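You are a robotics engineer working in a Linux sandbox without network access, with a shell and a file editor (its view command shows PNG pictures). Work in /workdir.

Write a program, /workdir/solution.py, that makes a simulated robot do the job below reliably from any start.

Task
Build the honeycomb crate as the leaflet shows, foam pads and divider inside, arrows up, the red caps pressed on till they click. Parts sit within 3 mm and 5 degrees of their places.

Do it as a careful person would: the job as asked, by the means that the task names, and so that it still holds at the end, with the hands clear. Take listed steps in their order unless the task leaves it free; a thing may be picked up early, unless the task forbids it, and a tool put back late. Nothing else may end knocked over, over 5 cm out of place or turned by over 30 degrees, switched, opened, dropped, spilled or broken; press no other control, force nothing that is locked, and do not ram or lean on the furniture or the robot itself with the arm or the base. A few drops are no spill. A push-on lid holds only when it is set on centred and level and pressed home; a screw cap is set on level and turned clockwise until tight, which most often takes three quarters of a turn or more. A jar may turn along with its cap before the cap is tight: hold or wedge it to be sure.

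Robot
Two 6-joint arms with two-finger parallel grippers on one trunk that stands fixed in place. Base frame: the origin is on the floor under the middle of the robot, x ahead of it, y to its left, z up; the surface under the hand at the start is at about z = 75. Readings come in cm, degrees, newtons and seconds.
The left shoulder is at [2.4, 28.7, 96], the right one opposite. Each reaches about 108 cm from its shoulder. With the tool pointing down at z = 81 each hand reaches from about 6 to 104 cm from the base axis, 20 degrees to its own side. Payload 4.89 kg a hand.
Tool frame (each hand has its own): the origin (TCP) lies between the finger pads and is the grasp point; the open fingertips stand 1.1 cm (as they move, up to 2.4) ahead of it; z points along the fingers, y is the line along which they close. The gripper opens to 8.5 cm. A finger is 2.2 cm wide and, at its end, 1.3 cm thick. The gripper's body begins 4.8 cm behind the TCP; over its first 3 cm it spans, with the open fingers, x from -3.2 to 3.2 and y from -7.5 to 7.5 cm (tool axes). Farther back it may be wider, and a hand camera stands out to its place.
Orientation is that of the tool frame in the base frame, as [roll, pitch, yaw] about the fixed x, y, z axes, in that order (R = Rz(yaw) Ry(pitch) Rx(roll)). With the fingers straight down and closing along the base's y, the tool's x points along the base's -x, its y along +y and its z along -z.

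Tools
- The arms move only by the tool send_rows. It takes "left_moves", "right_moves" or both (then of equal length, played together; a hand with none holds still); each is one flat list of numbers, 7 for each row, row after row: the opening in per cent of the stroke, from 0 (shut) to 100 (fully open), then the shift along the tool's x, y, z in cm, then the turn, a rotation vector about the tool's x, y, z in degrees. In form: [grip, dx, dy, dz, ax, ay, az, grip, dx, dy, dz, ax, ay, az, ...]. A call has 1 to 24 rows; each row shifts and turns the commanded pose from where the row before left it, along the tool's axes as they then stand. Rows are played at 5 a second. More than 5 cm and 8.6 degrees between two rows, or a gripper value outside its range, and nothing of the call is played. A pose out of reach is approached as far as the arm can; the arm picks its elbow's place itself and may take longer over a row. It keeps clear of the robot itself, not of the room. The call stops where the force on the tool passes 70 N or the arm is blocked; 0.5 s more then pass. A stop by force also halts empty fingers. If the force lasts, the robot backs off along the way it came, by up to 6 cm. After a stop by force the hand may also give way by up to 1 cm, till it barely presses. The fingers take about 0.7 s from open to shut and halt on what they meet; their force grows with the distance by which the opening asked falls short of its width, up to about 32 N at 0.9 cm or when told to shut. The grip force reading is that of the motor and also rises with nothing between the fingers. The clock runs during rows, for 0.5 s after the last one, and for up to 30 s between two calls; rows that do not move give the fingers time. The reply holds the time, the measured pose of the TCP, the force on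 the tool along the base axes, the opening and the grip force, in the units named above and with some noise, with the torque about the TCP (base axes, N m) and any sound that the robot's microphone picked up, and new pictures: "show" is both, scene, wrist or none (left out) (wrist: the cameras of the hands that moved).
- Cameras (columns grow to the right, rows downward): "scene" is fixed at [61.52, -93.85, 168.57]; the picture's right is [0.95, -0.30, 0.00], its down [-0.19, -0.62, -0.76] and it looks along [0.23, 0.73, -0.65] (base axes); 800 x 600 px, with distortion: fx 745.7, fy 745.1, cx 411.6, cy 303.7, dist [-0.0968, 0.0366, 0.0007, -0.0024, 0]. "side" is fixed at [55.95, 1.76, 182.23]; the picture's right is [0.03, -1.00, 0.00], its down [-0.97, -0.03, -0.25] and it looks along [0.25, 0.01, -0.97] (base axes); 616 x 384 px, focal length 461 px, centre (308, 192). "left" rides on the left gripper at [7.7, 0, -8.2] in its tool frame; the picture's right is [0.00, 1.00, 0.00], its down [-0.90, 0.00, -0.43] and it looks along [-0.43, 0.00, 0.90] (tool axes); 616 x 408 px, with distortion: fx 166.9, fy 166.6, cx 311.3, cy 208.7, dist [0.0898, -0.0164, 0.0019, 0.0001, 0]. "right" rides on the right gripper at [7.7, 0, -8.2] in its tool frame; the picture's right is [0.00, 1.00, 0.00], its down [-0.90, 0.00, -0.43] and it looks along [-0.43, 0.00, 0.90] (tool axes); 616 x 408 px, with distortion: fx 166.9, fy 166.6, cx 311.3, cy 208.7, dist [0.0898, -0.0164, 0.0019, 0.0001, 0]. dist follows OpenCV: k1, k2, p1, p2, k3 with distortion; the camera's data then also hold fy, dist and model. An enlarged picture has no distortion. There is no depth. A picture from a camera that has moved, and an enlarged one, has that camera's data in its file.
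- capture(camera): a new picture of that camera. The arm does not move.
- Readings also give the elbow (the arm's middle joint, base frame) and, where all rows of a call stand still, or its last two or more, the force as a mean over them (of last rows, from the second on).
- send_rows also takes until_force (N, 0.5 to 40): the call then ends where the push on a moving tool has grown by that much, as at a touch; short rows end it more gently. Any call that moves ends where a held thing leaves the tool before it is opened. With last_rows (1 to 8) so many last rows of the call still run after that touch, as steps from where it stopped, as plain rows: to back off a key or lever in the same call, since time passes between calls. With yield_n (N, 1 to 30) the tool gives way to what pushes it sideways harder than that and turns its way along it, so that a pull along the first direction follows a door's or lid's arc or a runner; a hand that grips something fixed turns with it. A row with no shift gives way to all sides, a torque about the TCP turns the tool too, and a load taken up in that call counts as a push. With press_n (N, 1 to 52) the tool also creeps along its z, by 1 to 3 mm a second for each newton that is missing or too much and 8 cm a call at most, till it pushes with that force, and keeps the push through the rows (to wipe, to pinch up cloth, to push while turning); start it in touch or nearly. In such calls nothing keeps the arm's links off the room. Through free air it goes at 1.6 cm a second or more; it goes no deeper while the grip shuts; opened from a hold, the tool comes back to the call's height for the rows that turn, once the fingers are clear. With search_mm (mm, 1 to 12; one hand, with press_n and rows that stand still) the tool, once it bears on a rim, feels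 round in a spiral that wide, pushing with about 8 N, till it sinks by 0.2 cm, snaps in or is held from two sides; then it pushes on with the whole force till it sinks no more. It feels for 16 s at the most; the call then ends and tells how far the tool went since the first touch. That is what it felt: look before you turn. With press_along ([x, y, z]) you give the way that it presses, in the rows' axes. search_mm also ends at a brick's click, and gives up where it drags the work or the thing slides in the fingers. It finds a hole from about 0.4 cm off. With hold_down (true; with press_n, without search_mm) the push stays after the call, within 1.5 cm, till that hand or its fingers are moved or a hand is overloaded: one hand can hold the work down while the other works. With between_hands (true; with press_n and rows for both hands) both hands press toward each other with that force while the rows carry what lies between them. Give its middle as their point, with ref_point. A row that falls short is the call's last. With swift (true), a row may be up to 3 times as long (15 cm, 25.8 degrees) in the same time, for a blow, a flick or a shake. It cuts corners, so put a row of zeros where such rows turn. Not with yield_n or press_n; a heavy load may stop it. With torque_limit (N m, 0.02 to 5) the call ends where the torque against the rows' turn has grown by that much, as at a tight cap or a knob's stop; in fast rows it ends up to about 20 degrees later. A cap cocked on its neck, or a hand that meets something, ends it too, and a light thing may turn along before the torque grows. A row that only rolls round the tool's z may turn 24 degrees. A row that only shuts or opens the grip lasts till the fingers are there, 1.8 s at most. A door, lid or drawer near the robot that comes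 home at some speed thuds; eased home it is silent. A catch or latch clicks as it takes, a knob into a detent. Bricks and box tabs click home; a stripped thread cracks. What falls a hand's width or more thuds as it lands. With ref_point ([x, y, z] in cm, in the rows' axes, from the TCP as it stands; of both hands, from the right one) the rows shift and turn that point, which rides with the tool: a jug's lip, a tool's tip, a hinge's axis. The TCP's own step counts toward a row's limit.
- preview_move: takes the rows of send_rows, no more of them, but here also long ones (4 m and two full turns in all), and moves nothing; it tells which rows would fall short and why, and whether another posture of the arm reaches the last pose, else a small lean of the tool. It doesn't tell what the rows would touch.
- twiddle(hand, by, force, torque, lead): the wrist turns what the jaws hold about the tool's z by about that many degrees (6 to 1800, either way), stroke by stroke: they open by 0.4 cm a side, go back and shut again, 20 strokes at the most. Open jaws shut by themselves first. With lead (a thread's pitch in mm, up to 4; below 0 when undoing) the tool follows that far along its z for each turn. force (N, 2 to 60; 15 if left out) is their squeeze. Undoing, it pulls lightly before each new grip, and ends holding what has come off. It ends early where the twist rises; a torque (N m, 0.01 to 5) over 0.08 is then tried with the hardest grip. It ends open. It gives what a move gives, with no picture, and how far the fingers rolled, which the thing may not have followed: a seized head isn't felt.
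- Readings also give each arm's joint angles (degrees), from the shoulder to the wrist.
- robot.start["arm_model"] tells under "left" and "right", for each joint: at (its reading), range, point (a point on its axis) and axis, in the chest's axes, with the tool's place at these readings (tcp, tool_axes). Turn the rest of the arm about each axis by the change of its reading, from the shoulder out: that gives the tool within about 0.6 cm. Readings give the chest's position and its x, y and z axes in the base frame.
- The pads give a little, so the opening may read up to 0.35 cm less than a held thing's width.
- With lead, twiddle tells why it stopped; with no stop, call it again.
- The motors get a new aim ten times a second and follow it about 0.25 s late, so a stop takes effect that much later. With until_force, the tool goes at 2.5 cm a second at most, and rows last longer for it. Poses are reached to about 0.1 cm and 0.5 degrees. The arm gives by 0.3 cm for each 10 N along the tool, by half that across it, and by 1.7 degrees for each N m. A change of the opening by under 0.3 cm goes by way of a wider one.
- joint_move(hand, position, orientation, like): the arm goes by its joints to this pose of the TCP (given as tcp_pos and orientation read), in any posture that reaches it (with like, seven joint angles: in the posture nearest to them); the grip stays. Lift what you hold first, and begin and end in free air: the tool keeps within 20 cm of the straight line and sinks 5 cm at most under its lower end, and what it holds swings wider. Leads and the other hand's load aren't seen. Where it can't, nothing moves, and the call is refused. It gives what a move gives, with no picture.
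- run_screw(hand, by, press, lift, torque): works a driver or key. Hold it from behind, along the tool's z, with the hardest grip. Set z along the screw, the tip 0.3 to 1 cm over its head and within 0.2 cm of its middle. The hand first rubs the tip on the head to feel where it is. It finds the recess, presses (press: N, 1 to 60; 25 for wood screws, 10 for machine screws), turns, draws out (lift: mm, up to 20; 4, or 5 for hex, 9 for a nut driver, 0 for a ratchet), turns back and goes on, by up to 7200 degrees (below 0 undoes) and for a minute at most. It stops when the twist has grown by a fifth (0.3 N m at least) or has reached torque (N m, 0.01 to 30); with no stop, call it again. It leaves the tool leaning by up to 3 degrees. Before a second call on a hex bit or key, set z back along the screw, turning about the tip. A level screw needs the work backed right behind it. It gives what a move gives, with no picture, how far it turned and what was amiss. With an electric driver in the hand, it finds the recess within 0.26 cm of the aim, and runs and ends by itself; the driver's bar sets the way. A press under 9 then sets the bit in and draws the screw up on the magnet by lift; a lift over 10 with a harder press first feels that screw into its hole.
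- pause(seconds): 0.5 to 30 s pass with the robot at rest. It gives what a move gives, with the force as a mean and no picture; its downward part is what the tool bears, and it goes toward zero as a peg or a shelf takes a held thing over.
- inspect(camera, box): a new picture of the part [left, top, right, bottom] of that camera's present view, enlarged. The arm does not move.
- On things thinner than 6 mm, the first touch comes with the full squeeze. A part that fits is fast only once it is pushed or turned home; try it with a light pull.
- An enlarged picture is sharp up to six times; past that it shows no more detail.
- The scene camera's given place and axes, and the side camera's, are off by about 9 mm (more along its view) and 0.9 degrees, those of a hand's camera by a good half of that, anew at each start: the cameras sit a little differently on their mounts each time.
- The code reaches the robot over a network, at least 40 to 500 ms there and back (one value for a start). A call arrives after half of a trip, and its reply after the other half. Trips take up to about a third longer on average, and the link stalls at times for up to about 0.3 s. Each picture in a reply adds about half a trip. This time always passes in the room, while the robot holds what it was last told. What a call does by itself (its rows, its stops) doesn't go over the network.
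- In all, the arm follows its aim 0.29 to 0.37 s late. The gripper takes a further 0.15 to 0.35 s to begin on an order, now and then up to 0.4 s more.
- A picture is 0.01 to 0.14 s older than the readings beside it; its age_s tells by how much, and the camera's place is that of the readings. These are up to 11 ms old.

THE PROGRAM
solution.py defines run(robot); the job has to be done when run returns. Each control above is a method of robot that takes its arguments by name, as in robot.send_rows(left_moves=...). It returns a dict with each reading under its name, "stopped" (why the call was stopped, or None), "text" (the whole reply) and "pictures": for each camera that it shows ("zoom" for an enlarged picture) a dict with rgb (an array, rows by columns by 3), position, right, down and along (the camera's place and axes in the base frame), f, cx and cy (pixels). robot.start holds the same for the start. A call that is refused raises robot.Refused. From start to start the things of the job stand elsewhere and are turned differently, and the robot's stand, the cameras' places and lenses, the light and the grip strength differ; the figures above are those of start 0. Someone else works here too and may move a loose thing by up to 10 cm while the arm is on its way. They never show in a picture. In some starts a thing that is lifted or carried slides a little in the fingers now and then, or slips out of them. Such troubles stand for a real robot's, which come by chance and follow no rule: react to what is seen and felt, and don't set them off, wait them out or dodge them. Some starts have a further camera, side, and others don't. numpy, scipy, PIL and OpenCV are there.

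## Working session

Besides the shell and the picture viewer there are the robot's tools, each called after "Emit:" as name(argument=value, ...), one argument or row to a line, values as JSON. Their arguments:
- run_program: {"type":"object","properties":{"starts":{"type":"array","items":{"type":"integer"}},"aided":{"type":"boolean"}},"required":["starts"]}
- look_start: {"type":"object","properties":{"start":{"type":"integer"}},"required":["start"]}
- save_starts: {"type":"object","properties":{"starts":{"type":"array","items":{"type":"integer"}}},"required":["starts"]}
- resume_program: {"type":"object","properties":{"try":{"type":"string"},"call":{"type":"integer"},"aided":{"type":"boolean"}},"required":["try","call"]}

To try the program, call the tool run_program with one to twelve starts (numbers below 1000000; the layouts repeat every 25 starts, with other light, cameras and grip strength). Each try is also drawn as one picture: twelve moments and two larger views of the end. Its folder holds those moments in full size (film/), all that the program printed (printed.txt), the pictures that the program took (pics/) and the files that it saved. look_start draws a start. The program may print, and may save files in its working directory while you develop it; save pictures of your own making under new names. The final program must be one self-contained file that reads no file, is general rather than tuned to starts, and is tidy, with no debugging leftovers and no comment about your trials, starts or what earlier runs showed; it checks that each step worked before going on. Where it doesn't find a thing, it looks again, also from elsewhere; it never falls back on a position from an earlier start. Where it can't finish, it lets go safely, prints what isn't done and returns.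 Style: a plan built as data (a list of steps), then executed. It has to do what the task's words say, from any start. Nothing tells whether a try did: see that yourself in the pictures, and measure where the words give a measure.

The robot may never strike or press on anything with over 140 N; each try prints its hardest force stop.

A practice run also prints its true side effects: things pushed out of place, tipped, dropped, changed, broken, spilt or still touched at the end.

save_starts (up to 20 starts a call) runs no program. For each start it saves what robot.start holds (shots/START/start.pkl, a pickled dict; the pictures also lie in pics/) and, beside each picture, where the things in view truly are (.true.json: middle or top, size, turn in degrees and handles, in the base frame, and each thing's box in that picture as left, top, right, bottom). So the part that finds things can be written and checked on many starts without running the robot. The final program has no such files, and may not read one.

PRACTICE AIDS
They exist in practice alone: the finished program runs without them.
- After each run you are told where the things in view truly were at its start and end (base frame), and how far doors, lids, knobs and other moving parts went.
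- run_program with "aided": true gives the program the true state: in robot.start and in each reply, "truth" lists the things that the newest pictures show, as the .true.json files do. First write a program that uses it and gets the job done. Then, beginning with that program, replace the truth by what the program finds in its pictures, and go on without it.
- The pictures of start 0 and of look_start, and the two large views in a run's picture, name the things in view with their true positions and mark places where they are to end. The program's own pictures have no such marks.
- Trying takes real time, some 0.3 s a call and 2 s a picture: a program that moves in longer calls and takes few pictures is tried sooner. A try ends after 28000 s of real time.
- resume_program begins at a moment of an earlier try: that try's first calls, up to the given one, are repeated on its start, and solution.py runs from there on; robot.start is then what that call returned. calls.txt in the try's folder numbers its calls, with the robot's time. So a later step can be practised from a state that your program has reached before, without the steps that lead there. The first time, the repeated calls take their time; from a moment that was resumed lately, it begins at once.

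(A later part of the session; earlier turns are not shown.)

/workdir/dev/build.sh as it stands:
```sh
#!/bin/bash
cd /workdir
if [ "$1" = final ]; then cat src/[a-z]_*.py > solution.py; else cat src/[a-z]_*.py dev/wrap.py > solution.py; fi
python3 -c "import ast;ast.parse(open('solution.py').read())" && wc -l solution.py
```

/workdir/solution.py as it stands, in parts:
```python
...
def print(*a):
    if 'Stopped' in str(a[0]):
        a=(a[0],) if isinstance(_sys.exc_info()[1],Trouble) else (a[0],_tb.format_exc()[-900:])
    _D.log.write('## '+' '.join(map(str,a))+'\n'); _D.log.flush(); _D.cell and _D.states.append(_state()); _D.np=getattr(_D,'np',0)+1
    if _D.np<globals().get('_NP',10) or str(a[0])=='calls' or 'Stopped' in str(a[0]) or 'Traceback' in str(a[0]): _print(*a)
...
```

```bash
cd /workdir; cat dev/drop.py dev/wrap.py dev/sm.sh dev/lg.sh; dev/lg.sh 041_start101 225 265 220
```

```text
# ---- practice harness: lets go of a carried part at a random moment
_WALL=3000; _NP=6
_DROP=globals().get('_DROP',{'long wall':0.5,'short wall':0.5,'divider':0.5,'post':0.1,'lid':0.4})
_H=dict(done=set(),rng=None,plan=None)
_pick0=Handler.pick; _play0=Link.play
def _pick(self,grasp):
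    if _H['rng'] is None: _H['rng']=np.random.default_rng(int(abs(self.link.robot.start['left_tcp_pos'][0]*1000+self.link.robot.start['right_tcp_pos'][1]*77777))+globals().get('_SEED',0))
    _H['plan']=None; r=_H['rng']
    if id(grasp.thing) not in _H['done']:
        _H['done'].add(id(grasp.thing))
        if r.uniform()<_DROP.get(grasp.thing.shape.name,0): _H['plan']=r.uniform(0.1,1.05)
    _pick0(self,grasp)
def _play(self,side,rows,**guards):
    hand=[h for h in _D.cell.hands if h.side==side][0]
    if hand.load and _H['plan'] and len(rows)>4 and not guards:
        k=min(len(rows),int(_H['plan']*len(rows))); _H['plan']=None; g=100*(hand.load.width+1.2)/WIDE
        rows=[list(r) for r in rows[:min(k+4,22)]]+[[0,0,0,0,0,0,0]]*1
        for r in rows[max(0,k-1):-1]: r[0]=g
        rows.insert(-1,[g,0,0,0,0,0,0])
        s=_play0(self,side,rows); _play0(self,side,[[g,0,0,0,0,0,0]]*4); _play0(self,side,[[0,0,0,0,0,0,0]])
        _D.log.write(f'## DROP {hand.load.thing.shape.name} row {k}\n'); return 'left the'
    return _play0(self,side,rows,**guards)
Handler.pick=_pick; Link.play=_play
def _script(robot):
    b=Builder(robot); out=[]
    for title,action,*args in PLAN:
        try:
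            action(b,*args)
            if title=='stand the divider' and _H['rng'].uniform()<globals().get('_PADS',0):
                r=_H['rng']; p=[t for t in b.things if t.shape is PAD][r.integers(2)]; old=p.pose.copy(); way=[(0.6,0,0),(-0.6,0,0),(0,0.6,0),(0,-0.6,0)][r.integers(4)]
                xs=np.arange(-6.,7); h=b.drag(p,apply(p.pose,np.outer(xs,(1,0,0))+2*UP),np.array(way,float),0.3*np.abs(xs)); p.pose=old; p.pushes=0; print('NUDGED',way,h and h.side)
        except Trouble as t:
            print(f'Stopped: {t}')
            bad=[x for x in b.assigned if x.state!='built']
            if not bad or any(x.shape not in (*BOARDS,CAP) for x in bad) or any(h.load for h in b.hands): break
            for x in bad:
                b.assigned.remove(x); x.state='built' if x.state=='loose' else 'gone'
    b.withdraw()

# ======================= development wrapper (not part of the final program)
import pickle as _pk, time as _tm, traceback as _tb
np.set_printoptions(precision=2,suppress=True,linewidth=170)
class _D: views=[]; fits=[]; moves=[]; n=0; truth=None; t0=_tm.process_time(); w0=_tm.time(); cell=None
def _show(T): return np.r_[T[:3,3],Rotation.from_matrix(T[:3,:3]).as_euler('xyz',degrees=True)]
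class _Robot:
    def __init__(s,r): s.r=r; s.start=r.start; s.Refused=r.Refused
    def __getattr__(s,name):
        def call(**kw):
            if _tm.time()-_D.w0>globals().get('_WALL',2100): raise RuntimeError('out of time')
            out=getattr(s.r,name)(**kw); _D.n+=1
            if name=='send_rows': _D.moves.append((kw,{k:out[k] for k in out if k.endswith(('tcp_pos','orientation','ft_force','width','stopped'))}))
            if name=='inspect': _D.truth=out.get('truth')
            if name=='send_rows':
                h='left' if 'left_moves' in kw else 'right'
                heard=[l for l in out['text'].split('\n') if l.startswith('heard')]
                F=np.array(out[h+'_ft_force']); heard+=[l[l.find('can:'):] for l in out['text'].split('\n') if 'as far as the arm can' in l]
                _D.log.write(f"{_D.n} t={out['clock']} {h} rows={len(kw[h+'_moves'])//7} {kw.get('until_force','')} p={out[h+'_tcp_pos']} o={out[h+'_orientation']} w={out[h+'_width']} F={F} {out['stopped'] or ''} {heard or ''}\n"); _D.log.flush()
                if (heard and 'snap' not in str(heard)) or (out['stopped'] and 'until_force' not in kw) or np.linalg.norm(F)>20: print(f'  #{_D.n}',h,out[h+'_tcp_pos'],F,(out['stopped'] or '')[:70],heard)
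            return out
        return call
_vi=View.__init__
def _view_init(self,picture,camera,tool,body):
    _vi(self,picture,camera,tool,body); self.id=len(_D.views); self.truth=_D.truth
    _D.views.append(dict(pic={k:v for k,v in picture.items() if k!='rgb'},tool=tool,body=(body.frames,body.half),balance=camera.balance,error=camera.error.copy(),truth=_D.truth,call=_D.n,side=[h.side for h in _D.cell.hands if h.camera is camera][0]))
    cv2.imwrite(f'v{self.id}.png',picture['rgb'][:,:,::-1])
View.__init__=_view_init
_ci=Cell.__init__
def _cell_init(self,robot): _D.cell=self; _ci(self,robot)
Cell.__init__=_cell_init
_NAMES={'post':'corner post','cap':'corner cap','pad':'foam pad','lid':'crate lid','divider':'white divider'}
def _err(shape,pose,views):
    c=apply(pose,shape.middle); ts=[]
    for v in views:
        t=v.truth or []; t=t['things'] if isinstance(t,dict) else t
        ts+=[x for x in t if x['name']==_NAMES.get(shape.name,shape.name)]
    if not ts: return ''
    t=min(ts,key=lambda t:np.linalg.norm(c-t['centre'])); return f"err {c-t['centre']} tilt {tilt_of(pose):.1f}/{t['tilt']}"
_mi=Matcher.__init__
def _m_init(self,shape,views,others=()): _mi(self,shape,views,others); self.others=others
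Matcher.__init__=_m_init
_mf=Matcher.fit; _md=Matcher.discover
def _rec(self,kind,f,**kw):
    _D.fits.append(dict(kind=kind,shape=self.shape.name,views=[v.id for v in self.views],errors=[v.camera.error.copy() for v in self.views],others=[(b.frames,b.half) for b in self.others],result=f.pose,edges=f.edges,colour=f.colour,call=_D.n,**kw))
    _D.log.write(f'   fit{len(_D.fits)-1} {kind} {self.shape.name} v{[v.id for v in self.views]} {_show(f.pose)} e={f.edges:.2f} c={f.colour:.2f} {_err(self.shape,f.pose,self.views)}\n')
def _m_fit(self,pose,spread,pivot=None,tries=1500):
    f=_mf(self,pose,spread,pivot,tries)
    if not getattr(self,'quiet',0): _rec(self,'fit',f,pose=pose,spread=spread,pivot=pivot,tries=tries)
    return f
def _m_disc(self,seeds,spread,count):
    self.quiet=1; fs=_md(self,seeds,spread,count); self.quiet=0
    for f in fs[:2]:
        if f is fs[0] or f.good: _rec(self,'discover',f,spread=spread)
    return fs
Matcher.fit=_m_fit; Matcher.discover=_m_disc
_mh=Handler.measure_hold
def _mh2(self,hand,views):
    h=hand.load.hold; r=_mh(self,hand,views); d=difference(h,hand.load.hold); _D.log.write(f'   hold {hand.load.thing.shape.name} {r} {d[0]:.2f} {d[1]:.1f} {"SLID" if d[0]>.9 or d[1]>4 else ""}\n'); return r
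Handler.measure_hold=_mh2
_SN={s.name:s for s in (BASE,POST,LID,PAD,CAP,*BOARDS)}
def _state():
    c=_D.cell
    return dict(call=_D.n,step=_D.step,cams={h.side:(h.camera.error.copy(),h.camera.balance) for h in c.hands},base=c.base.pose.copy() if c.base else None,bench=c.bench,
      things=[(t.shape.name,t.pose.copy(),t.home.copy(),t.state) for t in c.things],extra=[{k:v for k,v in vars(t).items() if k not in('shape','pose','home','state')} for t in c.things],fixtures=[(b.frames,b.half) for b in c.fixtures],
      hands={h.side:(h.grip,h.aim.copy(),h.load and (c.things.index(h.load.thing),h.load.hold.copy(),h.load.width,h.load.release)) for h in c.hands},
      readings={k:v for k,v in c.link.readings.items() if k not in ('pictures','truth')})
def _restore(c,s):
    for h in c.hands: h.camera.error,h.camera.balance=s['cams'][h.side]
    c.base=Thing(BASE,s['base'],s['base'],'built'); c.bench=s['base'][2,3]-DECK_HEIGHT
    c.things=[Thing(_SN[n],p,hm,st) for n,p,hm,st in s['things']]
    for t,e in zip(c.things,s.get('extra',[])): vars(t).update(e)
    hs=[t.pose for t in c.things]
    for t in c.things: t.pose=t.home
    c.fixtures=[]; c.add_fixtures()
    for t,p in zip(c.things,hs): t.pose=p
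    for h in c.hands:
        if 'hands' in s:
            h.grip,h.aim,ld=s['hands'][h.side]; h.load=ld and Load(c.things[ld[0]],*ld[1:])
_D.states=[]; _D.step=0
def _stepped(k,title,action):
    def go(*a):
        _D.step=k; _D.states.append(_state()); _D.log.write(f'== {k} {title}\n'); return action(*a)
    return go
PLAN[:]=[(s[0],_stepped(k,s[0],s[1]),*s[2:]) for k,s in enumerate(PLAN)]
_print=print
import warnings as _wn, sys as _sys; _wn.filterwarnings('ignore',message='Gimbal')
def print(*a):
    if 'Stopped' in str(a[0]):
        a=(a[0],) if isinstance(_sys.exc_info()[1],Trouble) else (a[0],_tb.format_exc()[-900:])
    _D.log.write('## '+' '.join(map(str,a))+'\n'); _D.log.flush(); _D.cell and _D.states.append(_state()); _D.np=getattr(_D,'np',0)+1
    if _D.np<globals().get('_NP',10) or str(a[0])=='calls' or 'Stopped' in str(a[0]) or 'Traceback' in str(a[0]): _print(*a)
_run=run
def run(robot):
    _D.log=open('log.txt','w')
    try: globals().get('_script',_run)(_Robot(robot))
    except Exception: print(_tb.format_exc()[-1500:])
    finally:
        c=_D.cell
        _pk.dump(dict(states=_D.states,moves=_D.moves,views=_D.views,fits=_D.fits,cams={h.side:(h.camera.error,h.camera.balance) for h in c.hands},base=c.base.pose if c.base else None,things=[(t.shape.name,t.pose,t.home,t.state) for t in c.things]),open('rec.pkl','wb'))
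#!/bin/bash
# sm.sh run : steps, prints, with call numbers
awk '/^[0-9]+ t=/{n=$1} /^== /{printf "[%s:%s] ", $2, n} /^## |SLID/{printf "\n  %s: %s\n", n, substr($0,1,110)}' /workdir/runs/$1/log.txt
#!/bin/bash
# lg.sh run from to : condensed log between call numbers
awk -v a=$2 -v b=$3 '/^[0-9]+ t=/{n=$1} n>=a && n<=b' /workdir/runs/$1/log.txt | sed -E 's/ t=[0-9.]+//; s/rows=/r/; s/ F=/ /; s/ +/ /g; s/, /,/g; s/stopped in row ([0-9]+) \([a-z]+ hand\): /STOP\1 /; s/ fit / /; s/ v\[[0-9,]*\]//; s/left/L/; s/right/R/; s/ [po]=/ /g' | cut -c1-${4:-135}
225 L r1 6 [87.23,40.5,78.45] [179.9,-19.8,89.8] w=2.74 [-0.1 -0.3 0. ] 
226 L r2 4 [87.26,40.44,78.14] [179.9,-19.8,89.8] w=2.74 [ 0.1 -0.9 1. ] STOP2 the force on the tool changed by as much as was asked; the commanded pose now lies on the row's line,as far along as the tool got 
227 L r1 [87.26,40.45,78.14] [179.9,-19.8,89.8] w=4.63 [-0.2 0.4 -0.5] 
228 L r9 10 [87.19,40.48,82.57] [179.9,-19.8,89.8] w=4.63 [-0.3 -0.2 0.2] 
 fit124 cap [ 87.39 40.03 76.36 -87.7 90. 0. ] e=0.86 c=0.86 err [ 0.03 -0.07 -0.04] tilt 90.0/86
 fit125 cap [ 87.38 40.09 76.23 73.24 73.72 161.92] e=0.92 c=0.86 err [ 0.02 -0.01 -0.1 ] tilt 85.4/86
 fit126 cap [ 87.41 40.09 76.23 -39.7 84.05 48.53] e=0.91 c=0.86 err [ 0.03 -0.01 -0.1 ] tilt 85.4/86
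231 L r20 [91.02,-6.43,86.39] [179.8,20.2,127.2] w=4.63 [0. 0. 0.2] 
232 L r10 10 [91.6,-6.8,81.72] [179.8,20.2,127.2] w=4.63 [-0.4 -0.1 -0.3] 
 fit127 cap [91.94 -7.32 74.97 0. 0. 7. ] e=0.81 c=0.86 err [ 0.04 -0.02 -0.03] tilt 0.0/0
 fit128 cap [91.94 -7.32 74.97 0. 0. 7. ] e=0.79 c=0.86 err [ 0.04 -0.02 -0.03] tilt 0.0/0
234 L r8 6 [91.56,-6.76,78.14] [179.8,20.2,127.2] w=4.63 [-0.5 -0.7 -0.5] 
235 L r1 6 [91.57,-6.75,77.74] [179.8,20.2,127.2] w=4.63 [ 0.1 0.2 -0.1] 
236 L r1 [91.57,-6.75,77.75] [179.8,20.2,127.2] w=2.75 [-0.3 0.7 0.2] 
237 L r6 20 [91.48,-6.75,80.73] [179.8,20.2,127.2] w=2.75 [ 0.3 1. -1.3] 
238 L r17 [91.55,13.03,80.77] [179.6,20.4,123.6] w=0.01 [0. 1.3 0.4] STOP11 the held thing left the tool; the commanded pose is now the measured one 
## #238 L [91.55,13.03,80.77] [0. 1.3 0.4] STOP11 the held thing left the tool; the comma []
## the cap slipped out of the fingers; trying again
239 L r17 [92.68,12.27,94.58] [179.9,12.0,-179.8] w=8.52 [0.5 0.9 0. ] 
241 L r16 [91.43,15.32,94.46] [-179.7,24.1,100.1] w=8.52 [-1. 0. -0.1] 
243 L r10 [89.61,14.51,94.6] [-180.0,23.9,139.9] w=8.52 [-0.2 -0.9 0.3] 
245 L r16 [89.64,10.54,94.34] [-180.0,23.8,-140.1] w=8.52 [0.1 0.3 0.9] 
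 fit129 long wall [ 79.45 -25.08 75.3 1.14 0.39 89.98] e=0.91 c=0.88 err [-0.05 -0.55 -0.52] tilt 1.2/0
 fit130 cap [ 93.5 11.3 79.01 -13.46 -35.23 3.31] e=0.20 c=0.00 err [-3.41 10.48 3.83] tilt 37.4/180
 fit131 cap [ 92.68 -5.52 75.49 -0.13 -32.24 -19.91] e=0.12 c=0.00 err [-4.17 -6.36 0.35] tilt 32.2/180
 fit132 discover cap [ 96.33 1.06 76.75 177.97 1.19 101.35] e=0.96 c=0.76 err [-0.03 0.05 -0.05] tilt 177.6/180
 fit133 discover cap [ 96.33 1.08 76.83 177.21 1. 83.6 ] e=0.96 c=0.76 err [-0.03 0.06 0.03] tilt 177.0/180
 fit134 discover cap [ 96.33 1.08 76.82 177.57 1.78 98.82] e=0.96 c=0.79 err [-0.03 0.06 0.03] tilt 177.0/180
 fit135 discover cap [ 96.33 1.06 76.75 177.76 -0.61 56.3 ] e=0.96 c=0.73 err [-0.03 0.05 -0.05] tilt 177.7/180
 fit136 discover cap [ 96.39 1.05 76.77 180. 0. 0. ] e=0.96 c=0.76 err [-0.01 0.05 -0.03] tilt 180.0/180
 fit137 discover cap [ 96.39 1.05 76.77 180. 0. 0. ] e=0.96 c=0.76 err [-0.01 0.05 -0.03] tilt 180.0/180
247 L r10 [89.96,1.09,98.81] [-179.9,24.0,-179.9] w=8.52 [-0.1 0. 0.5] 
249 L r13 [91.07,10.5,97.07] [-179.7,35.9,120.2] w=8.52 [-0.4 0.3 0.4] 
251 L r8 [91.43,5.14,98.91] [-179.9,24.2,140.1] w=8.52 [-0.5 -0.2 0.2] 
 fit138 cap [ 96.32 1.1 76.88 179.28 0.3 95.08] e=0.96 c=0.86 err [-0.06 0.1 0.08] tilt 179.2/180
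 fit139 cap [ 96.38 1.05 76.77 180. 0. 93.89] e=0.86 c=0.88 err [-0.02 0.05 -0.03] tilt 180.0/180
 fit140 cap [ 96.33 1.09 76.82 177.57 1.78 104.06] e=0.86 c=0.90 err [-0.03 0.07 0.03] tilt 177.0/180
 fit141 long wall [ 79.45 -24.67 75.53 1.35 -0.59 89.89] e=0.89 c=0.84 err [-0.03 -0.22 -0.3 ] tilt 1.5/0
253 L r24 [95.04,1.08,81.71] [179.6,-38.5,2.3] w=4.64 [-0.3 0.5 -0.7] 
254 L r1 [95.04,1.07,81.73] [179.5,-38.5,2.3] w=4.64 [ 0.4 -0.3 0.3] 
 fit142 cap [ 96.35 1.01 76.88 179.74 -0.73 2.09] e=0.90 c=0.87 err [-0.04 0.01 0.08] tilt 179.2/180
 fit143 cap [ 96.35 1.01 76.88 179.74 -0.73 2.09] e=0.90 c=0.87 err [-0.04 0.01 0.08] tilt 179.2/180
256 L r1 6 [95.1,1.0,81.82] [179.5,-38.5,2.3] w=4.64 [-0.3 -0.7 -0.1] 
257 L r8 6 [95.24,0.91,78.12] [179.5,-38.5,2.3] w=4.64 [-0.3 0.5 0.2] 
258 L r1 6 [95.12,0.95,77.85] [179.5,-38.5,2.3] w=4.64 [ 0.3 0. -0.3] 
259 L r1 [95.12,0.97,77.83] [179.5,-38.5,2.3] w=2.69 [ 0.7 0.1 -0.3] 
260 L r6 20 [95.09,1.04,80.81] [179.5,-38.5,2.3] w=2.69 [ 0. 0.5 -0.6] 
## the cap cannot be set down as it is held; trying again
261 L r6 20 [95.09,1.03,83.76] [179.5,-38.5,2.3] w=2.69 [-0.4 0.9 0.3] 
262 L r24 [93.37,21.05,84.26] [145.2,10.7,146.3] w=2.63 [ 0.6 -1. 0. ] 
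263 L r15 [92.26,32.45,84.45] [-179.9,51.9,-120.2] w=2.63 [ 0.2 0.1 -0.2] 
264 L r9 10 [92.33,32.32,80.15] [-179.9,51.9,-120.2] w=2.63 [ 0.3 -0.3 0.2] 
 fit144 cap [ 92.85 33.22 78.94 -148.31 89.88 -88.59] e=0.82 c=0.87 err [-0. -0. 0.04] tilt 90.1/90
 fit145 cap [92.81 33.17 78.92 -1.78 83.25 58.14] e=0.84 c=0.67 err [-0.04 -0.05 0.13] tilt 83.2/90
 hold cap True 0.05 0.0 
```

```bash
cd /workdir; cat src/g_choice.py src/e_grips.py
```

```text
# ---------------------------------------------------------------- choosing a grasp

APPROACH = 2.5              # a part pauses this far above its guides, to be looked at
CAUGHT = 0.5                # so deep in its guides, a part can no longer fall
STANDOFF = 9.0              # a hand waits this far back to take a part from the other


@dataclass
class Target:
    """Poses at any of which a part may be set down."""
    poses: np.ndarray
    entry: float = 0.0      # height over them at which it meets its guides
    drop: float = 0.0       # height over them at which it is let go

    @property
    def highest(self):
        """The greatest height at which the part may be let go."""
        return max(self.entry - CAUGHT - 0.1, 0.5)


@dataclass
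class Grasp:
    """Which hand takes which thing in what way, and where it brings it."""
    hand: Hand
    thing: Thing
    grips: Grips
    tool: np.ndarray        # in the thing's frame, as it is held
    approach: np.ndarray    # and before the fingers shut
    goal: np.ndarray
    entry: float
    cost: float


def strain(hand, tools, rise=4.0):
    """How awkward each pose is for the arm, which must be able to rise from it."""
    slack = np.minimum(hand.slack(tools), hand.slack(shift(z=rise) @ tools))
    tilt = np.degrees(np.arccos(-tools[:, 2, 2].clip(-1, 1)))
    costs = (0.02 * tilt + 0.12 * (6 - slack).clip(0) + 0.4 * (2.5 - slack).clip(0)
             + 0.01 * (np.abs(hand.rolls(tools)) - 110).clip(0) + 1.5 * (-tools[:, 2, 0]).clip(0))
    return np.where(slack < 0.3, np.inf, costs)


class Stops:
    """Tool poses at a thing. Their room is checked only as they come into question."""

    def __init__(self, cell, hand, thing, tools, openings, rise=4.0):
        self.hand, self.tools, self.leaflets = hand, tools, cell.leaflets
        self.passage = cell.prospect(hand, thing, openings)
        corners = gripper_boxes(max(openings)).corners().reshape(-1, 3)
        lowest = tools[:, 2, 3] + (tools[:, 2, :3] @ corners[ConvexHull(corners).vertices].T).min(1)
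        self.costs = np.where(lowest < cell.bench + 0.2, np.inf, strain(hand, tools, rise))
        self.checked = np.isinf(self.costs)

    def check(self, indices):
        indices = np.unique(indices[~self.checked[indices]])
        self.checked[indices] = True
        for height in (0, 0.7, 2.2, 4.5):
            indices = indices[np.isfinite(self.costs[indices])]
            if not len(indices):
                return
            gaps = self.passage.gaps(raised(self.tools[indices], height))
            self.costs[indices] += np.where(gaps < 0.2, np.inf, 0.5 * (0.9 - gaps).clip(0))
        behind = self.hand.body(self.tools[indices], WIDE).gaps(self.leaflets)
        self.costs[indices] += 0.3 * (1 - behind).clip(0)

    def best(self, extra=0.0):
        """The index of the cheapest pose, and its cost."""
        while True:
            order = np.argsort(self.costs + extra)[:60]
            if self.checked[order[0]]:
                return order[0], (self.costs + extra)[order[0]]
            self.check(order)


def pick_stops(cell, hand, thing, grips, tools):
    return Stops(cell, hand, thing, tools, np.linspace(grips.width, grips.opening, 3))


def can_take(cell, thing, pose):
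    """Whether a part would offer some of its grips to a hand, were it at the pose."""
    for grips, hand in itertools.product(grips_for(thing), cell.hands):
        picks = pick_stops(cell, hand, thing, grips, pose @ grips.approaches)
        some = RANDOM.permutation(np.nonzero(~picks.checked)[0])[:150]
        picks.check(some)
        if np.isfinite(picks.costs[some]).any():
            return True
    return False


def easiest(cell, hand, thing, grips, target, chance, limit):
    """The cheapest of these grips that suits both ends of the carry, if it is under the limit."""
    picks = pick_stops(cell, hand, thing, grips, thing.pose @ grips.approaches)
    usable = np.nonzero(picks.costs + grips.costs < limit)[0]
    if not len(usable):
        return None
    goals, count = target.poses, len(usable)
    tools = shift(z=target.drop) @ goals[:, None] @ grips.tools[usable]
    places = Stops(cell, hand, thing, tools.reshape(-1, 4, 4), (grips.release, grips.width),
                   max(4, target.entry + APPROACH - target.drop))
    lengths = np.array([difference(thing.pose, goal) for goal in goals]) @ (0.02, 0.004)
    fixed = grips.costs[usable] + RANDOM.uniform(0, chance, count) + lengths[:, None]
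    fixed += 0.01 * abs(thing.middle[1] - hand.shoulder[1])
    for _ in range(200):
        costs = fixed + picks.costs[usable] + places.costs.reshape(-1, count)
        ways = np.argsort(costs.min(0))[:40]
        ends = costs.argmin(0)[ways]
        if costs.min() >= limit:
            break
        best = usable[ways[0]]
        if picks.checked[best] and places.checked[ends[0] * count + ways[0]]:
            return Grasp(hand, thing, grips, grips.tools[best], grips.approaches[best],
                         goals[ends[0]], target.entry, costs.min())
        picks.check(usable[ways])
        places.check((ends * count + ways)[np.isfinite(picks.costs[usable[ways]])])
    return None


def can_carry(cell, grasp):
    """Whether the hand gets down to the part, and with it to its goal."""
    hand, thing, grips = grasp.hand, grasp.thing, grasp.grips
    load = Load(thing, inv(grasp.tool), grips.width, grips.release)
    start, passage = thing.pose @ grasp.approach, cell.prospect(hand, thing, [load.width], load)
    return (cell.prospect(hand, None, [grips.opening]).column(hovering(start, thing))
            and passage.route(passage.freed(start),
                              shift(z=grasp.entry + APPROACH) @ grasp.goal @ grasp.tool))


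def best_grasp(cell, things, targets, chance):
    """The easiest way to bring one of the things to the first target that allows it, or None.

    Chance blurs the costs, so that a way that has failed need not be chosen again.
    """
    for target in targets:
        for blur in (chance, chance + 1, chance + 3, chance + 6):
            best = None
            offers = [(grips, thing) for thing in things for grips in grips_for(thing)]
            offers.sort(key=lambda offer: offer[0].costs.min())
            for (grips, thing), hand in itertools.product(offers, cell.hands):
                limit = best.cost if best else np.inf
                best = easiest(cell, hand, thing, grips, target, blur, limit) or best
            if not best:
                break
            if can_carry(cell, best):
                return best
    return None


def second_grips(cell, giver, target):
    """The costs, families and poses of the other hand's grips that keep clear of the giver's.

    Those that suit the target are best, and else those that leave the top of the part free.
    """
    load, taker = giver.load, cell.other(giver)
    giving = Boxes.join([gripper_boxes(load.release).at(inv(load.hold) @ shift(z=-back))
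                         for back in (0, 3)])
    for grips in GRIPS[load.thing.shape]:
        clear = gripper_boxes(grips.opening).at(grips.tools).gaps(giving, far=1.0) > 0.7
        tools = grips.tools[clear]
        places = Stops(cell, taker, load.thing, (target.poses[:, None] @ tools).reshape(-1, 4, 4),
                       (grips.release, grips.width), target.entry + APPROACH)
        places.check(np.arange(len(places.tools)))
        costs = np.minimum(places.costs.reshape(len(target.poses), -1).min(0), 10 + tools[:, 2, 3])
        yield from zip(costs + grips.costs[clear], itertools.repeat(grips), tools)


def can_meet(cell, giver, pose, grips, tool):
    """Whether both hands get to a meeting, and the giver away from it."""
    load, taker = giver.load, cell.other(giver)
    fixed, taking = [cell.room(), *cell.solids()], pose @ load.hold @ tool
    waiting, leaving = taking @ shift(z=-STANDOFF), pose @ shift(z=-STANDOFF)

    def passage(hand, opening, *obstacles):
        return Passage(hand, Boxes.join(fixed + list(obstacles)), [opening])

    giving, held = giver.boxes_at(pose, load.release), taker.boxes_at(taking, grips.width)
    burden = giver.burden(pose)
    return (passage(taker, grips.opening, giving).least_gap([waiting, taking]) > 0.6
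            and passage(giver, load.release, held).least_gap([pose, leaving]) > 0.6
            and cell.passage(giver).route(giver.pose, pose)
            and passage(taker, WIDE, giving, *burden).route(taker.pose, waiting)
            and passage(giver, WIDE, held, *burden).route(leaving, cell.lookout(giver)))


def best_meeting(cell, giver, target, chance):
    """Where over the bench one hand holds out its load, and how the other is to take it."""
    load, taker = giver.load, cell.other(giver)
    ways = sorted(second_grips(cell, giver, target),
                  key=lambda way: way[0] + RANDOM.uniform(0, 1 + chance))[:300]
    steps = RANDOM.uniform((-8, -22, 12, -75, -75, -180), (0, 14, 26, 75, 75, 180), (800, 6))
    poses = (shift(*cell.base.pose[:3, 3]) @ twist(steps * (1, 1, 1, 1, 1, 0))
             @ twist(steps * (0, 0, 0, 0, 0, 1)) @ leaning(0, 0)
             @ shift(*-apply(load.hold, load.thing.shape.middle)))
    roomy = cell.passage(giver).gaps(poses) > 2.5
    own = np.where(roomy, strain(giver, poses) + 0.05 * steps[:, 2], np.inf)
    costs = [cost + own + strain(taker, poses @ load.hold @ tool) for cost, _, tool in ways]
    order = np.argsort(np.ravel(costs))[:min(20000, np.isfinite(costs).sum())]
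    passage = Passage(taker, Boxes.join([cell.room(), *cell.solids()]), [WIDE])
    for batch in np.array_split(order, 40):
        offers = [(poses[index % len(poses)], *ways[index // len(poses)][1:]) for index in batch]
        takings = np.reshape([pose @ load.hold @ tool for pose, _, tool in offers], (-1, 4, 4))
        room = np.minimum(passage.gaps(takings), passage.gaps(takings @ shift(z=-STANDOFF)))
        for offer in itertools.islice(itertools.compress(offers, room > 1.5), 8):
            if can_meet(cell, giver, *offer):
                return offer
    raise Trouble(f'the {load.thing.shape.name} cannot be passed to the other hand')


# ---------------------------------------------------------------- ways to hold the parts

@dataclass
class Grips:
    """Ways to hold a kind of part across one of its widths."""
    width: float            # between the fingers
    opening: float          # of the fingers around it
    release: float          # of the fingers as they let go
    tools: np.ndarray       # the tool's poses in the part's frame
    costs: np.ndarray       # how poor each of them is
    approaches: np.ndarray  # the same poses before the fingers shut


def grips(shape, width, opening, sites, sides=(0, 180), tilts=range(-20, 61, 5), release=None):
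    """Each site is a frame to close on, how far the fingertips pass it, and a cost."""
    fan = twist([[0, 0, 0, 0, 180 - tilt, 0] for tilt in tilts])
    tools = np.concatenate([site @ turn(z=side) @ fan @ shift(z=depth - fingertip(width))
                            for site, depth, _ in sites for side in sides])
    costs = np.repeat([cost for _, _, cost in sites], len(sides) * len(fan))
    fits = gripper_boxes(opening).at(tools).gaps(shape.solids) > 0.1
    return Grips(width, opening, release or opening, tools[fits], costs[fits], tools[fits])


def pad_grips():
    sites = [(shift(x, 0, z) @ turn(x=roll), 0, 0.1 * abs(x) + 0.05 * abs(roll) + z)
             for x in (0, 2.5, -2.5, 5, -5) for z in (1.0, 1.2, 1.4)
             for roll in (0, 6, -6, 12, -12)]
    return [grips(PAD, 4.8, 6.6, sites, tilts=range(-25, 46, 5), release=5.5)]


def post_grips():
    """Across two of its flat sides, across the tips of its flanges, or by its pin."""
    square_on = [(turn(z=side) @ shift(0, 0.55, z), depth, 0.15 * (8.2 - z) + 1.8 - depth)
                 for side in (0, -90) for z in (8.2, 7.0, 5.5, 3.5, 1.6)
                 for depth in (1.8, 0.5, -0.2)]
    diagonal = [(turn(z=-45) @ shift(0, 0.88, z) @ turn(z=90), 0.6, 2.0) for z in (8.2, 6, 4, 1.6)]
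    pin = [(shift(z=11.4), depth, 4.6 - depth) for depth in (0.9, 0.4)]
    return [grips(POST, 3.1, 4.8, square_on, tilts=range(-180, 180, 5)),
            grips(POST, 4.15, 5.8, diagonal, tilts=range(-180, 180, 10)),
            grips(POST, 1.0, 2.6, pin, range(0, 360, 12), range(-130, 131, 10))]


def rim(shape):
    """Frames all around the edge of a board, with their z pointing out of it."""
    length, _, height = shape.size
    return [shift(z=height / 2) @ turn(y=angle) @ shift(along, 0, out / 2)
            for angle, side, out in ((90, height, length), (-90, height, length),
                                     (180, length, height), (0, length, height))
            for along in np.linspace(1.2 - side / 2, side / 2 - 1.2, round(side / 2))]


def board_grips(shape):
    """At the upper edge, or, for one that has fallen over, at any edge."""
    upper = [(shift(x, 0, shape.size[2] - depth), 0, 0.15 * abs(x) + 0.8 * (2.8 - depth))
             for x in (0, 1.2, -1.2, 2.4, -2.4, 3.6, -3.6, 5, -5)
             for depth in (2.8, 2.4, 2.0, 1.6, 1.2)]
    others = [(edge @ shift(z=-depth), 0, 2 + 0.8 * (2.4 - depth))
              for edge in rim(shape) for depth in (2.4, 1.3)]
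    return [grips(shape, 1.0, 2.0, upper),
            grips(shape, 1.0, 2.4, others, tilts=range(-80, 81, 10), release=2.0)]


def prying_grips(shape):
    """For a board that lies flat: a finger slants under its edge, and shutting tips it up."""
    opening, ways = 5.0, []
    for edge, side, under, slant, depth in itertools.product(
            rim(shape), (0, 180), (1, -1), (30, 45, 55), (1.7, 1.2)):
        facing = edge @ turn(z=side) @ turn(y=180)
        slanted = facing @ shift(y=0.5 * under) @ turn(x=-slant * under)
        ways.append((facing @ shift(z=depth - fingertip(1.0)),
                     7 - depth + 0.2 * np.linalg.norm(edge[:3, 3] - shape.middle),
                     slanted @ shift(0, (0.25 - opening / 2) * under, depth - fingertip(opening))))
    return Grips(1.0, opening, 2.0, *map(np.array, zip(*ways)))


def lid_grips():
    sites = [(shift(x, 0, z), 0, 0.25 * abs(x) + 0.5 * z)
             for x in (0, 2, -2, 4, -4) for z in (2.1, 2.6)]
    return [grips(LID, 4.0, 6.2, sites)]


def cap_grips():
    """From above, or, for one that has fallen over, from any side."""
    above = [(shift(z=1.0), depth, 2 * (0.7 - depth))
             for depth in (0.7, 0.55, 0.4, 0.25, 0.1, -0.05)]
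    aslant = [(shift(z=z), depth, 2.5 - depth + abs(z - 0.9))
              for z in (0.6, 0.9, 1.25) for depth in (0.8, 0.4, 0.1)]
    tilts = [sign * tilt for sign in (1, -1) for tilt in range(30, 180, 8)]
    return [grips(CAP, 2.8, 4.6, above, range(0, 360, 15), range(-10, 51, 5)),
            grips(CAP, 2.8, 4.6, aslant, range(0, 360, 30), tilts)]


GRIPS = {PAD: pad_grips(), POST: post_grips(), LID: lid_grips(), CAP: cap_grips(),
         **{shape: board_grips(shape) for shape in BOARDS}}
PRYING = {shape: prying_grips(shape) for shape in BOARDS}


def grips_for(thing):
    lying = thing.shape in BOARDS and abs(thing.pose[2, 1]) > 0.6
    return GRIPS[thing.shape] + ([PRYING[thing.shape]] if lying else [])


def raised(tools, heights):
    """The tool poses moved in the most upward way in which the fingers slide off a part."""
    closing, ahead = tools[..., :3, 1], tools[..., :3, 2]
    way = unit(UP - closing * closing[..., 2:] - ahead * np.abs(closing[..., 2:]))
    tools = tools.copy()
    tools[..., :3, 3] += way * np.asarray(heights)[..., None]
    return tools


def hovering(tool, thing):
    """The tool's pose raised till the fingertips are clear of the part."""
    tools = raised(np.tile(tool, (30, 1, 1)), np.arange(30) / 2)
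    tips = Boxes.spanning((-1.1, 1.1, -1, 1, -2, 2.4)).at(tools)
    return tools[np.argmax(np.r_[tips.gaps(thing.boxes)[:-1] > 1.9, True])]


def viewpoint(point, azimuth, tilt, distance, above=18):
    """The tool pose whose camera has the point that many degrees above its axis."""
    tool = leaning(azimuth, tilt)
    return shift(*(point - apply(tool @ CAMERA @ turn(x=above), (0, 0, distance)))) @ tool
```

```bash
cd /workdir; cp -r src src_041; dev/build.sh final; python3 - <<'E'
import ast,re,collections
s=open('solution.py').read(); t=ast.parse(s)
names=collections.Counter(re.findall(r'[A-Za-z_]\w*',s))
for n in ast.walk(t):
    if isinstance(n,(ast.FunctionDef,ast.ClassDef)) and names[n.name]<2 and not n.name.startswith('__'): print('unused def',n.name)
    if isinstance(n,ast.Name) and isinstance(n.ctx,ast.Store) and names[n.id]<2: print('unused name',n.id,n.lineno)
    if isinstance(n,ast.Attribute) and isinstance(n.ctx,ast.Store) and names[n.attr]<2: print('unused attr',n.attr,n.lineno)
    if isinstance(n,(ast.Import,ast.ImportFrom)):
        for a in n.names:
            if names[a.asname or a.name]<2: print('unused import',a.name)
    if isinstance(n,ast.FunctionDef):
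        used={x.id for x in ast.walk(n) if isinstance(x,ast.Name) and isinstance(x.ctx,ast.Load)}
        for a in n.args.args:
            if a.arg not in used and a.arg!='self': print('unused arg',n.name,a.arg)
        for x in ast.walk(n):
            if isinstance(x,ast.Name) and isinstance(x.ctx,ast.Store) and x.id not in used and x.id!='_': print('unused local',n.name,x.id)
E
grep -n -i -E 'start [0-9]|trial|debug|todo|run [0-9]|open\(|imwrite|pickle' solution.py; cat dev/rec.py
```

```text
2581 solution.py
unused def run
unused local run title
2035:            trials = offset + (AROUND if shape in (POST, CAP, LID) else ACROSS)
2036:            for offset in trials:
exec(open('/workdir/dev/t.py').read()); exec(open('/workdir/dev/fake.py').read())
SN={s.name:s for s in (BASE,POST,LID,PAD,CAP,*BOARDS)}
class Rec:
    def __init__(s,d):
        s.d='/workdir/runs/'+d; s.r=pickle.load(open(s.d+'/rec.pkl','rb')); s.c={}
        s.cams={h:Camera(e,b) for h,(e,b) in s.r['cams'].items()}
        s.base=s.r['base']
    def v(s,i):
        if i not in s.c:
            d=s.r['views'][i]; pic=dict(d['pic'],rgb=cv2.imread(f'{s.d}/v{i}.png')[:,:,::-1])
            s.c[i]=View(pic,s.cams[d['side']],d['tool'],Boxes(*d['body'])); t=d['truth'] or []
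            s.c[i].truth=t['things'] if isinstance(t,dict) else t
        return s.c[i]
    def m(s,k):
        f=s.r['fits'][k]; return Matcher(SN[f['shape']],[s.v(i) for i in f['views']],[Boxes(*b) for b in f['others']]),f
    def showfit(s,ks,sc=1,nc=2):
        ims=[];names=[]
        for k in ks:
            m,f=s.m(k)
            for i in range(len(m.views)): ims.append(overlay(m,f['result'],i,sc)); names.append(f"fit{k} v{f['views'][i]}")
        sheet(ims,nc,names=names)
    def showviews(s,ids,nc=3,sc=1):
        sheet([cv2.resize(cv2.imread(f'{s.d}/v{i}.png'),None,fx=sc,fy=sc) for i in ids],nc,names=[f'v{i}' for i in ids])
_w=open('/workdir/dev/wrap.py').read(); _SN=SN; exec(_w[_w.index('def _restore'):_w.index('_D.states=[]')])
def cell_at(R,k,n=0):
    s=R.r['states'][k]; r=Fake(n); c=Builder(r); c.fake=r; r.st.update(s['readings']); c.link.readings=dict(r.st); _restore(c,s)
    c.assigned=[t for t in c.things if t.place is not None]; return c
def states(R): return [(k,s['step'],s['call']) for k,s in enumerate(R.r['states'])]
```

```bash
cd /workdir; dev/lg.sh 041_start101 625 706 170 | grep -v '^ fit.*discover' | head -110
```

```text
627 L r5 6 [66.38,-6.68,94.52] [174.8,86.0,175.5] w=2.73 [-0.1 0.3 -0.1] 
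628 L r3 6 [66.49,-6.65,93.16] [174.5,85.9,175.2] w=2.73 [-0.7 0.5 -0.7] 
629 L r1 6 [66.32,-6.61,93.15] [174.7,85.9,175.5] w=2.73 [-0.6 0.4 0.4] 
630 L r1 [66.32,-6.61,93.15] [174.6,85.9,175.3] w=4.57 [-0.8 0.5 -0.8] 
631 L r8 10 [66.28,-6.61,97.17] [169.0,85.7,170.3] w=4.57 [-0.2 0. 0. ] 
 fit322 cap [68.05 -6.54 91.72 0. 0. 0.03] e=0.72 c=0.80 err [ 0.15 0.06 -0.28] tilt 0.0/0
 fit323 cap [68.06 -6.54 91.99 -0.09 0.47 0.02] e=0.84 c=0.72 err [ 0.17 0.06 -0.01] tilt 0.5/0
 fit324 cap [68.04 -6.54 91.98 -0.05 0.69 0.79] e=0.83 c=0.75 err [ 0.15 0.06 -0.02] tilt 0.7/0
634 L r17 [65.16,-4.59,120.47] [179.6,0.0,-179.2] w=0.0 [-0.3 0.7 0.2] 
635 L r24 10 [66.69,-5.37,108.76] [179.5,-0.1,-179.2] w=0.0 [-0.3 0.2 0. ] 
636 L r22 10 [67.95,-6.08,97.91] [179.5,-0.1,-179.2] w=0.0 [ 0.2 -0.1 -0.4] 
637 L r3 6 [68.07,-6.52,96.55] [179.5,-0.1,-179.2] w=0.0 [0. 0.4 0.1] 
638 L r4 25 [68.17,-6.61,96.02] [179.4,0.0,-178.8] w=0.0 [-2.8 1.6 24. ] ['heard: snap']
## #638 L [68.17,-6.61,96.02] [-2.8 1.6 24. ] ['heard: snap']
639 L r2 20 [68.15,-6.61,96.03] [179.3,0.0,-178.7] w=0.0 [-0.6 0.1 13.2] 
640 L r6 10 [68.11,-6.68,98.4] [179.1,-0.3,-178.7] w=0.0 [ 0.5 -0.2 -1. ] 
 fit325 cap [67.96 -6.53 91.72 0. 0. 0.03] e=0.83 c=0.77 err [ 0.06 0.07 -0.08] tilt 0.0/0
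 fit326 cap [67.9 -6.55 91.79 -0.06 1.15 0.02] e=0.82 c=0.80 err [ 0.02 0.05 -0.01] tilt 1.2/0
 fit327 cap [67.9 -6.55 91.79 -0.04 1.23 0.02] e=0.83 c=0.80 err [ 0.02 0.05 -0.01] tilt 1.2/0
== 21 press on a cap
643 L r23 [87.27,40.71,93.1] [-179.7,-12.4,87.9] w=4.54 [-0.1 -0.1 0.2] 
644 L r22 10 [87.41,40.57,82.13] [-179.7,-12.4,88.0] w=4.54 [ 0.3 0.1 -0.4] 
 fit328 cap [ 87.38 40.1 76.36 -88.07 90. 0. ] e=0.66 c=0.83 err [ 0.01 0. -0.04] tilt 90.0/86
 fit329 cap [ 87.38 40.1 76.36 -87.87 90. 0. ] e=0.68 c=0.83 err [ 0.01 -0.01 -0.04] tilt 90.0/86
646 L r1 6 [87.44,40.72,82.35] [-179.8,-12.4,88.0] w=4.63 [ 0. -0.3 0.2] 
647 L r9 6 [87.42,40.82,78.34] [-179.8,-12.4,88.0] w=4.54 [0.2 0.3 0.1] 
648 L r1 6 [87.43,40.59,77.95] [-179.8,-12.4,88.0] w=4.54 [-0.9 -0.3 0.1] 
649 L r1 6 [87.35,40.68,77.83] [-179.7,-12.4,88.0] w=4.54 [-0.3 -0.5 0.1] 
650 L r1 [87.35,40.67,77.82] [-179.8,-12.4,88.0] w=2.77 [0.9 0. 2.4] 
651 L r6 20 [87.45,40.68,80.79] [-179.5,-12.8,88.4] w=2.77 [ 0.4 -0.3 -0.5] 
652 L r16 [69.9,32.24,81.18] [-178.9,-66.1,29.1] w=2.77 [ 0.5 -0.5 0. ] 
653 L r4 10 [69.92,32.22,79.58] [-178.9,-66.1,29.1] w=2.77 [-0.5 -0.1 -0.4] 
 fit330 cap [70.62 32.51 78.42 0.55 35.89 30.43] e=0.67 c=0.85 err [-0.02 -0.13 0.15] tilt 35.9/32
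 fit331 cap [70.81 32.68 77.99 -0.16 30.62 30.27] e=0.82 c=0.92 err [ 0.11 0.01 -0.23] tilt 30.6/32
 hold cap True 0.22 0.0 
656 L r5 6 [69.75,32.39,77.45] [-178.9,-66.0,29.1] w=2.77 [ 0.5 0. -0.3] 
657 L r1 6 [69.87,32.34,77.46] [-178.9,-66.0,29.1] w=2.77 [ 0.6 0.2 -0.9] 
658 L r1 6 [69.94,32.4,77.34] [-178.9,-66.0,29.1] w=2.77 [-0.3 -0.1 0.1] 
659 L r2 4 [69.93,32.37,77.06] [-178.9,-66.0,29.1] w=2.77 [-0.5 0.1 0.1] STOP2 the force on the tool changed by as much as was asked; the commanded pose now lies on the r
660 L r1 [69.93,32.37,77.06] [-178.9,-66.0,29.1] w=4.62 [-0.3 0.1 -0.5] 
661 L r10 10 [69.93,32.34,82.16] [-178.9,-66.0,29.1] w=4.62 [-0.1 -0.7 -0.3] 
 fit332 cap [70.3 32.54 75.79 0. 36. 31.34] e=0.53 c=0.76 err [0.06 0.02 0.62] tilt 36.0/0
 fit333 cap [70.39 32.75 74.88 1.44 31.7 27.63] e=0.60 c=0.82 err [ 0.12 0.15 -0.25] tilt 31.7/0
 fit334 cap [70.39 32.67 75.02 -6.26 32.19 19.92] e=0.53 c=0.85 err [ 0.11 0.12 -0.13] tilt 32.7/0
## the cap is not where it was L; trying again
664 L r21 [71.92,28.57,94.22] [179.9,-0.4,100.1] w=8.5 [0.3 0.4 0.7] 
666 L r24 [70.64,29.84,94.39] [175.9,22.5,-120.6] w=8.5 [0.2 0. 0.1] 
667 L r5 [70.52,29.94,94.36] [180.0,24.1,-99.9] w=8.5 [ 0. 0.4 -1.2] 
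669 L r16 [68.17,33.02,94.51] [179.9,24.1,-179.8] w=8.5 [-1.2 -0.5 -0.2] 
671 L r10 [71.61,33.3,94.68] [179.7,11.9,-140.2] w=8.5 [-0.3 0.7 0.6] 
 fit335 cap [70.67 32.81 75. 0.93 0.22 52.63] e=0.96 c=0.82 err [-0.02 -0. -0. ] tilt 1.0/0
 fit336 cap [ 94.48 0.2 75.65 44.23 -4.71 -13.58] e=0.00 c=0.00 err [ 11.98 -14.9 -16.41] tilt 44.4/0
 fit337 cap [82.24 -6.63 91.73 2.04 1.75 87.74] e=0.00 c=0.00 err [14.37 -0. -0.08] tilt 2.7/0
673 L r16 [70.23,33.55,93.02] [-179.9,12.1,-59.9] w=8.5 [ 0.3 0.5 -0.1] 
675 L r24 [71.41,32.56,93.09] [-179.9,11.7,160.4] w=8.5 [ 0.2 -0.3 0.6] 
676 L r1 [71.41,32.56,93.09] [-179.9,11.7,160.5] w=8.5 [-1.1 0.4 0.5] 
678 L r13 [71.44,33.31,92.97] [-179.8,11.9,-139.9] w=8.5 [ 1.4 -0.5 0.5] 
 fit338 cap [70.71 32.85 74.95 -0.21 0.56 51.67] e=0.82 c=0.86 err [ 0.01 0.05 -0.05] tilt 0.6/0
 fit339 cap [70.7 32.84 74.97 -0. 0. 58.88] e=0.82 c=0.89 err [-0. 0.04 -0.03] tilt 0.0/0
 fit340 cap [70.68 32.86 75. 0.93 0.22 51.01] e=0.81 c=0.88 err [-0. 0.05 -0. ] tilt 1.0/0
680 L r15 [72.16,4.06,101.84] [-179.9,23.9,-179.7] w=8.5 [-0.2 -0.1 0.2] 
682 L r22 [72.98,0.09,101.45] [179.8,0.0,60.2] w=8.5 [-0.1 0.2 0.8] 
684 L r24 [74.89,3.76,101.77] [176.4,11.1,-154.6] w=8.5 [-0.5 -0.3 0.6] 
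685 L r7 [75.42,4.53,101.93] [179.8,11.9,-119.6] w=8.5 [-0.2 0. -0.2] 
 fit341 base [75.1 3.96 80.27 0. 0. 90.09] e=0.96 c=0.60 
 fit342 lid [75.18 3.92 90.26 0.24 0.12 90.23] e=0.94 c=0.96 err [-0.01 0.03 0.01] tilt 0.3/0
 fit343 cap [ 67.9 14.41 91.81 -0.91 -0.62 -13.92] e=0.93 c=0.73 err [-0.01 -0.07 0.01] tilt 1.1/0
 fit344 cap [82.27 14.45 91.73 0.56 0.39 -0.86] e=0.94 c=0.72 err [-0.02 -0.06 -0.07] tilt 0.7/0
 fit345 cap [67.96 -6.52 91.83 1.68 0.21 -0.86] e=0.88 c=0.71 err [0.06 0.06 0.03] tilt 1.7/0
687 L r16 [70.19,32.89,91.81] [179.9,10.0,158.1] w=4.59 [-0.1 -0.7 -0.1] 
688 L r22 10 [70.27,33.07,81.22] [179.9,10.0,158.2] w=4.59 [0.4 0.4 0.6] 
 fit346 cap [ 70.75 32.85 74.97 -0. -0. -22.12] e=0.77 c=0.93 err [ 0.05 0.05 -0.03] tilt 0.0/0
 fit347 cap [ 70.75 32.85 74.97 -0. -0. -22.12] e=0.77 c=0.93 err [ 0.05 0.05 -0.03] tilt 0.0/0
690 L r1 6 [70.43,33.03,81.21] [179.9,9.9,158.2] w=4.59 [ 0.7 -0.2 -0.4] 
691 L r7 6 [70.58,32.74,78.15] [179.9,9.9,158.2] w=4.59 [-0.1 -1.2 -0.1] 
692 L r1 6 [70.54,33.11,77.59] [179.9,10.0,158.2] w=4.59 [ 0.2 -0.5 0.6] 
693 L r1 6 [70.46,32.94,77.82] [179.9,10.0,158.2] w=4.59 [ 0.3 -0.6 -0.4] 
694 L r1 [70.46,32.95,77.81] [179.9,10.0,158.2] w=2.73 [ 0.2 0. -0.8] 
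695 L r6 20 [70.37,33.04,80.81] [179.9,9.9,158.2] w=2.73 [-0.2 -0.6 -0.3] 
696 L r23 [82.28,-6.32,101.39] [-179.8,10.2,150.3] w=2.73 [1.2 0. 0.3] 
697 L r7 10 [82.07,-6.44,98.25] [-179.8,10.2,150.3] w=2.73 [-0.2 -0.1 -0.4] 
 fit348 base [75.06 3.92 80.27 0. 0. 90.03] e=0.97 c=0.71 
 fit349 cap [ 82.35 -6.55 95.41 -0.2 -0.2 -29.73] e=0.68 c=0.85 err [ 0.05 0.05 -0.09] tilt 0.3/0
 fit350 cap [ 82.32 -6.55 95.42 -0.4 2.29 -28.41] e=0.84 c=0.88 err [ 0.05 0.04 -0.08] tilt 2.3/0
 hold cap True 0.05 0.0 
700 L r5 6 [82.02,-6.48,96.14] [-179.8,10.1,150.3] w=2.73 [ 0.7 -0.8 0. ] 
701 L r3 6 [82.01,-6.39,95.04] [-179.8,10.2,150.3] w=2.73 [-0.6 -1. 0.1] 
702 L r2 18 [82.01,-6.46,94.64] [179.9,10.4,150.2] w=2.73 [0.7 1.2 7.7] ['heard: snap']
703 L r1 [82.01,-6.47,94.65] [179.9,10.4,150.2] w=4.64 [-0.5 0.1 0.3] 
704 L r8 10 [82.02,-6.47,97.64] [179.9,10.5,150.2] w=4.64 [ 0.1 -0.5 0.1] 
 fit351 cap [ 82.42 -6.55 91.72 0. 0. -29.97] e=0.88 c=0.76 err [ 0.12 0.05 -0.08] tilt 0.0/0
 fit352 cap [ 82.37 -6.53 91.8 0.02 3.36 -30. ] e=0.93 c=0.80 err [ 0.11 0.05 -0.01] tilt 3.4/0
 fit353 cap [ 82.37 -6.53 91.8 0.22 3.27 -29.81] e=0.94 c=0.81 err [ 0.11 0.05 -0. ] tilt 3.3/0
== 22 look over the crate
```

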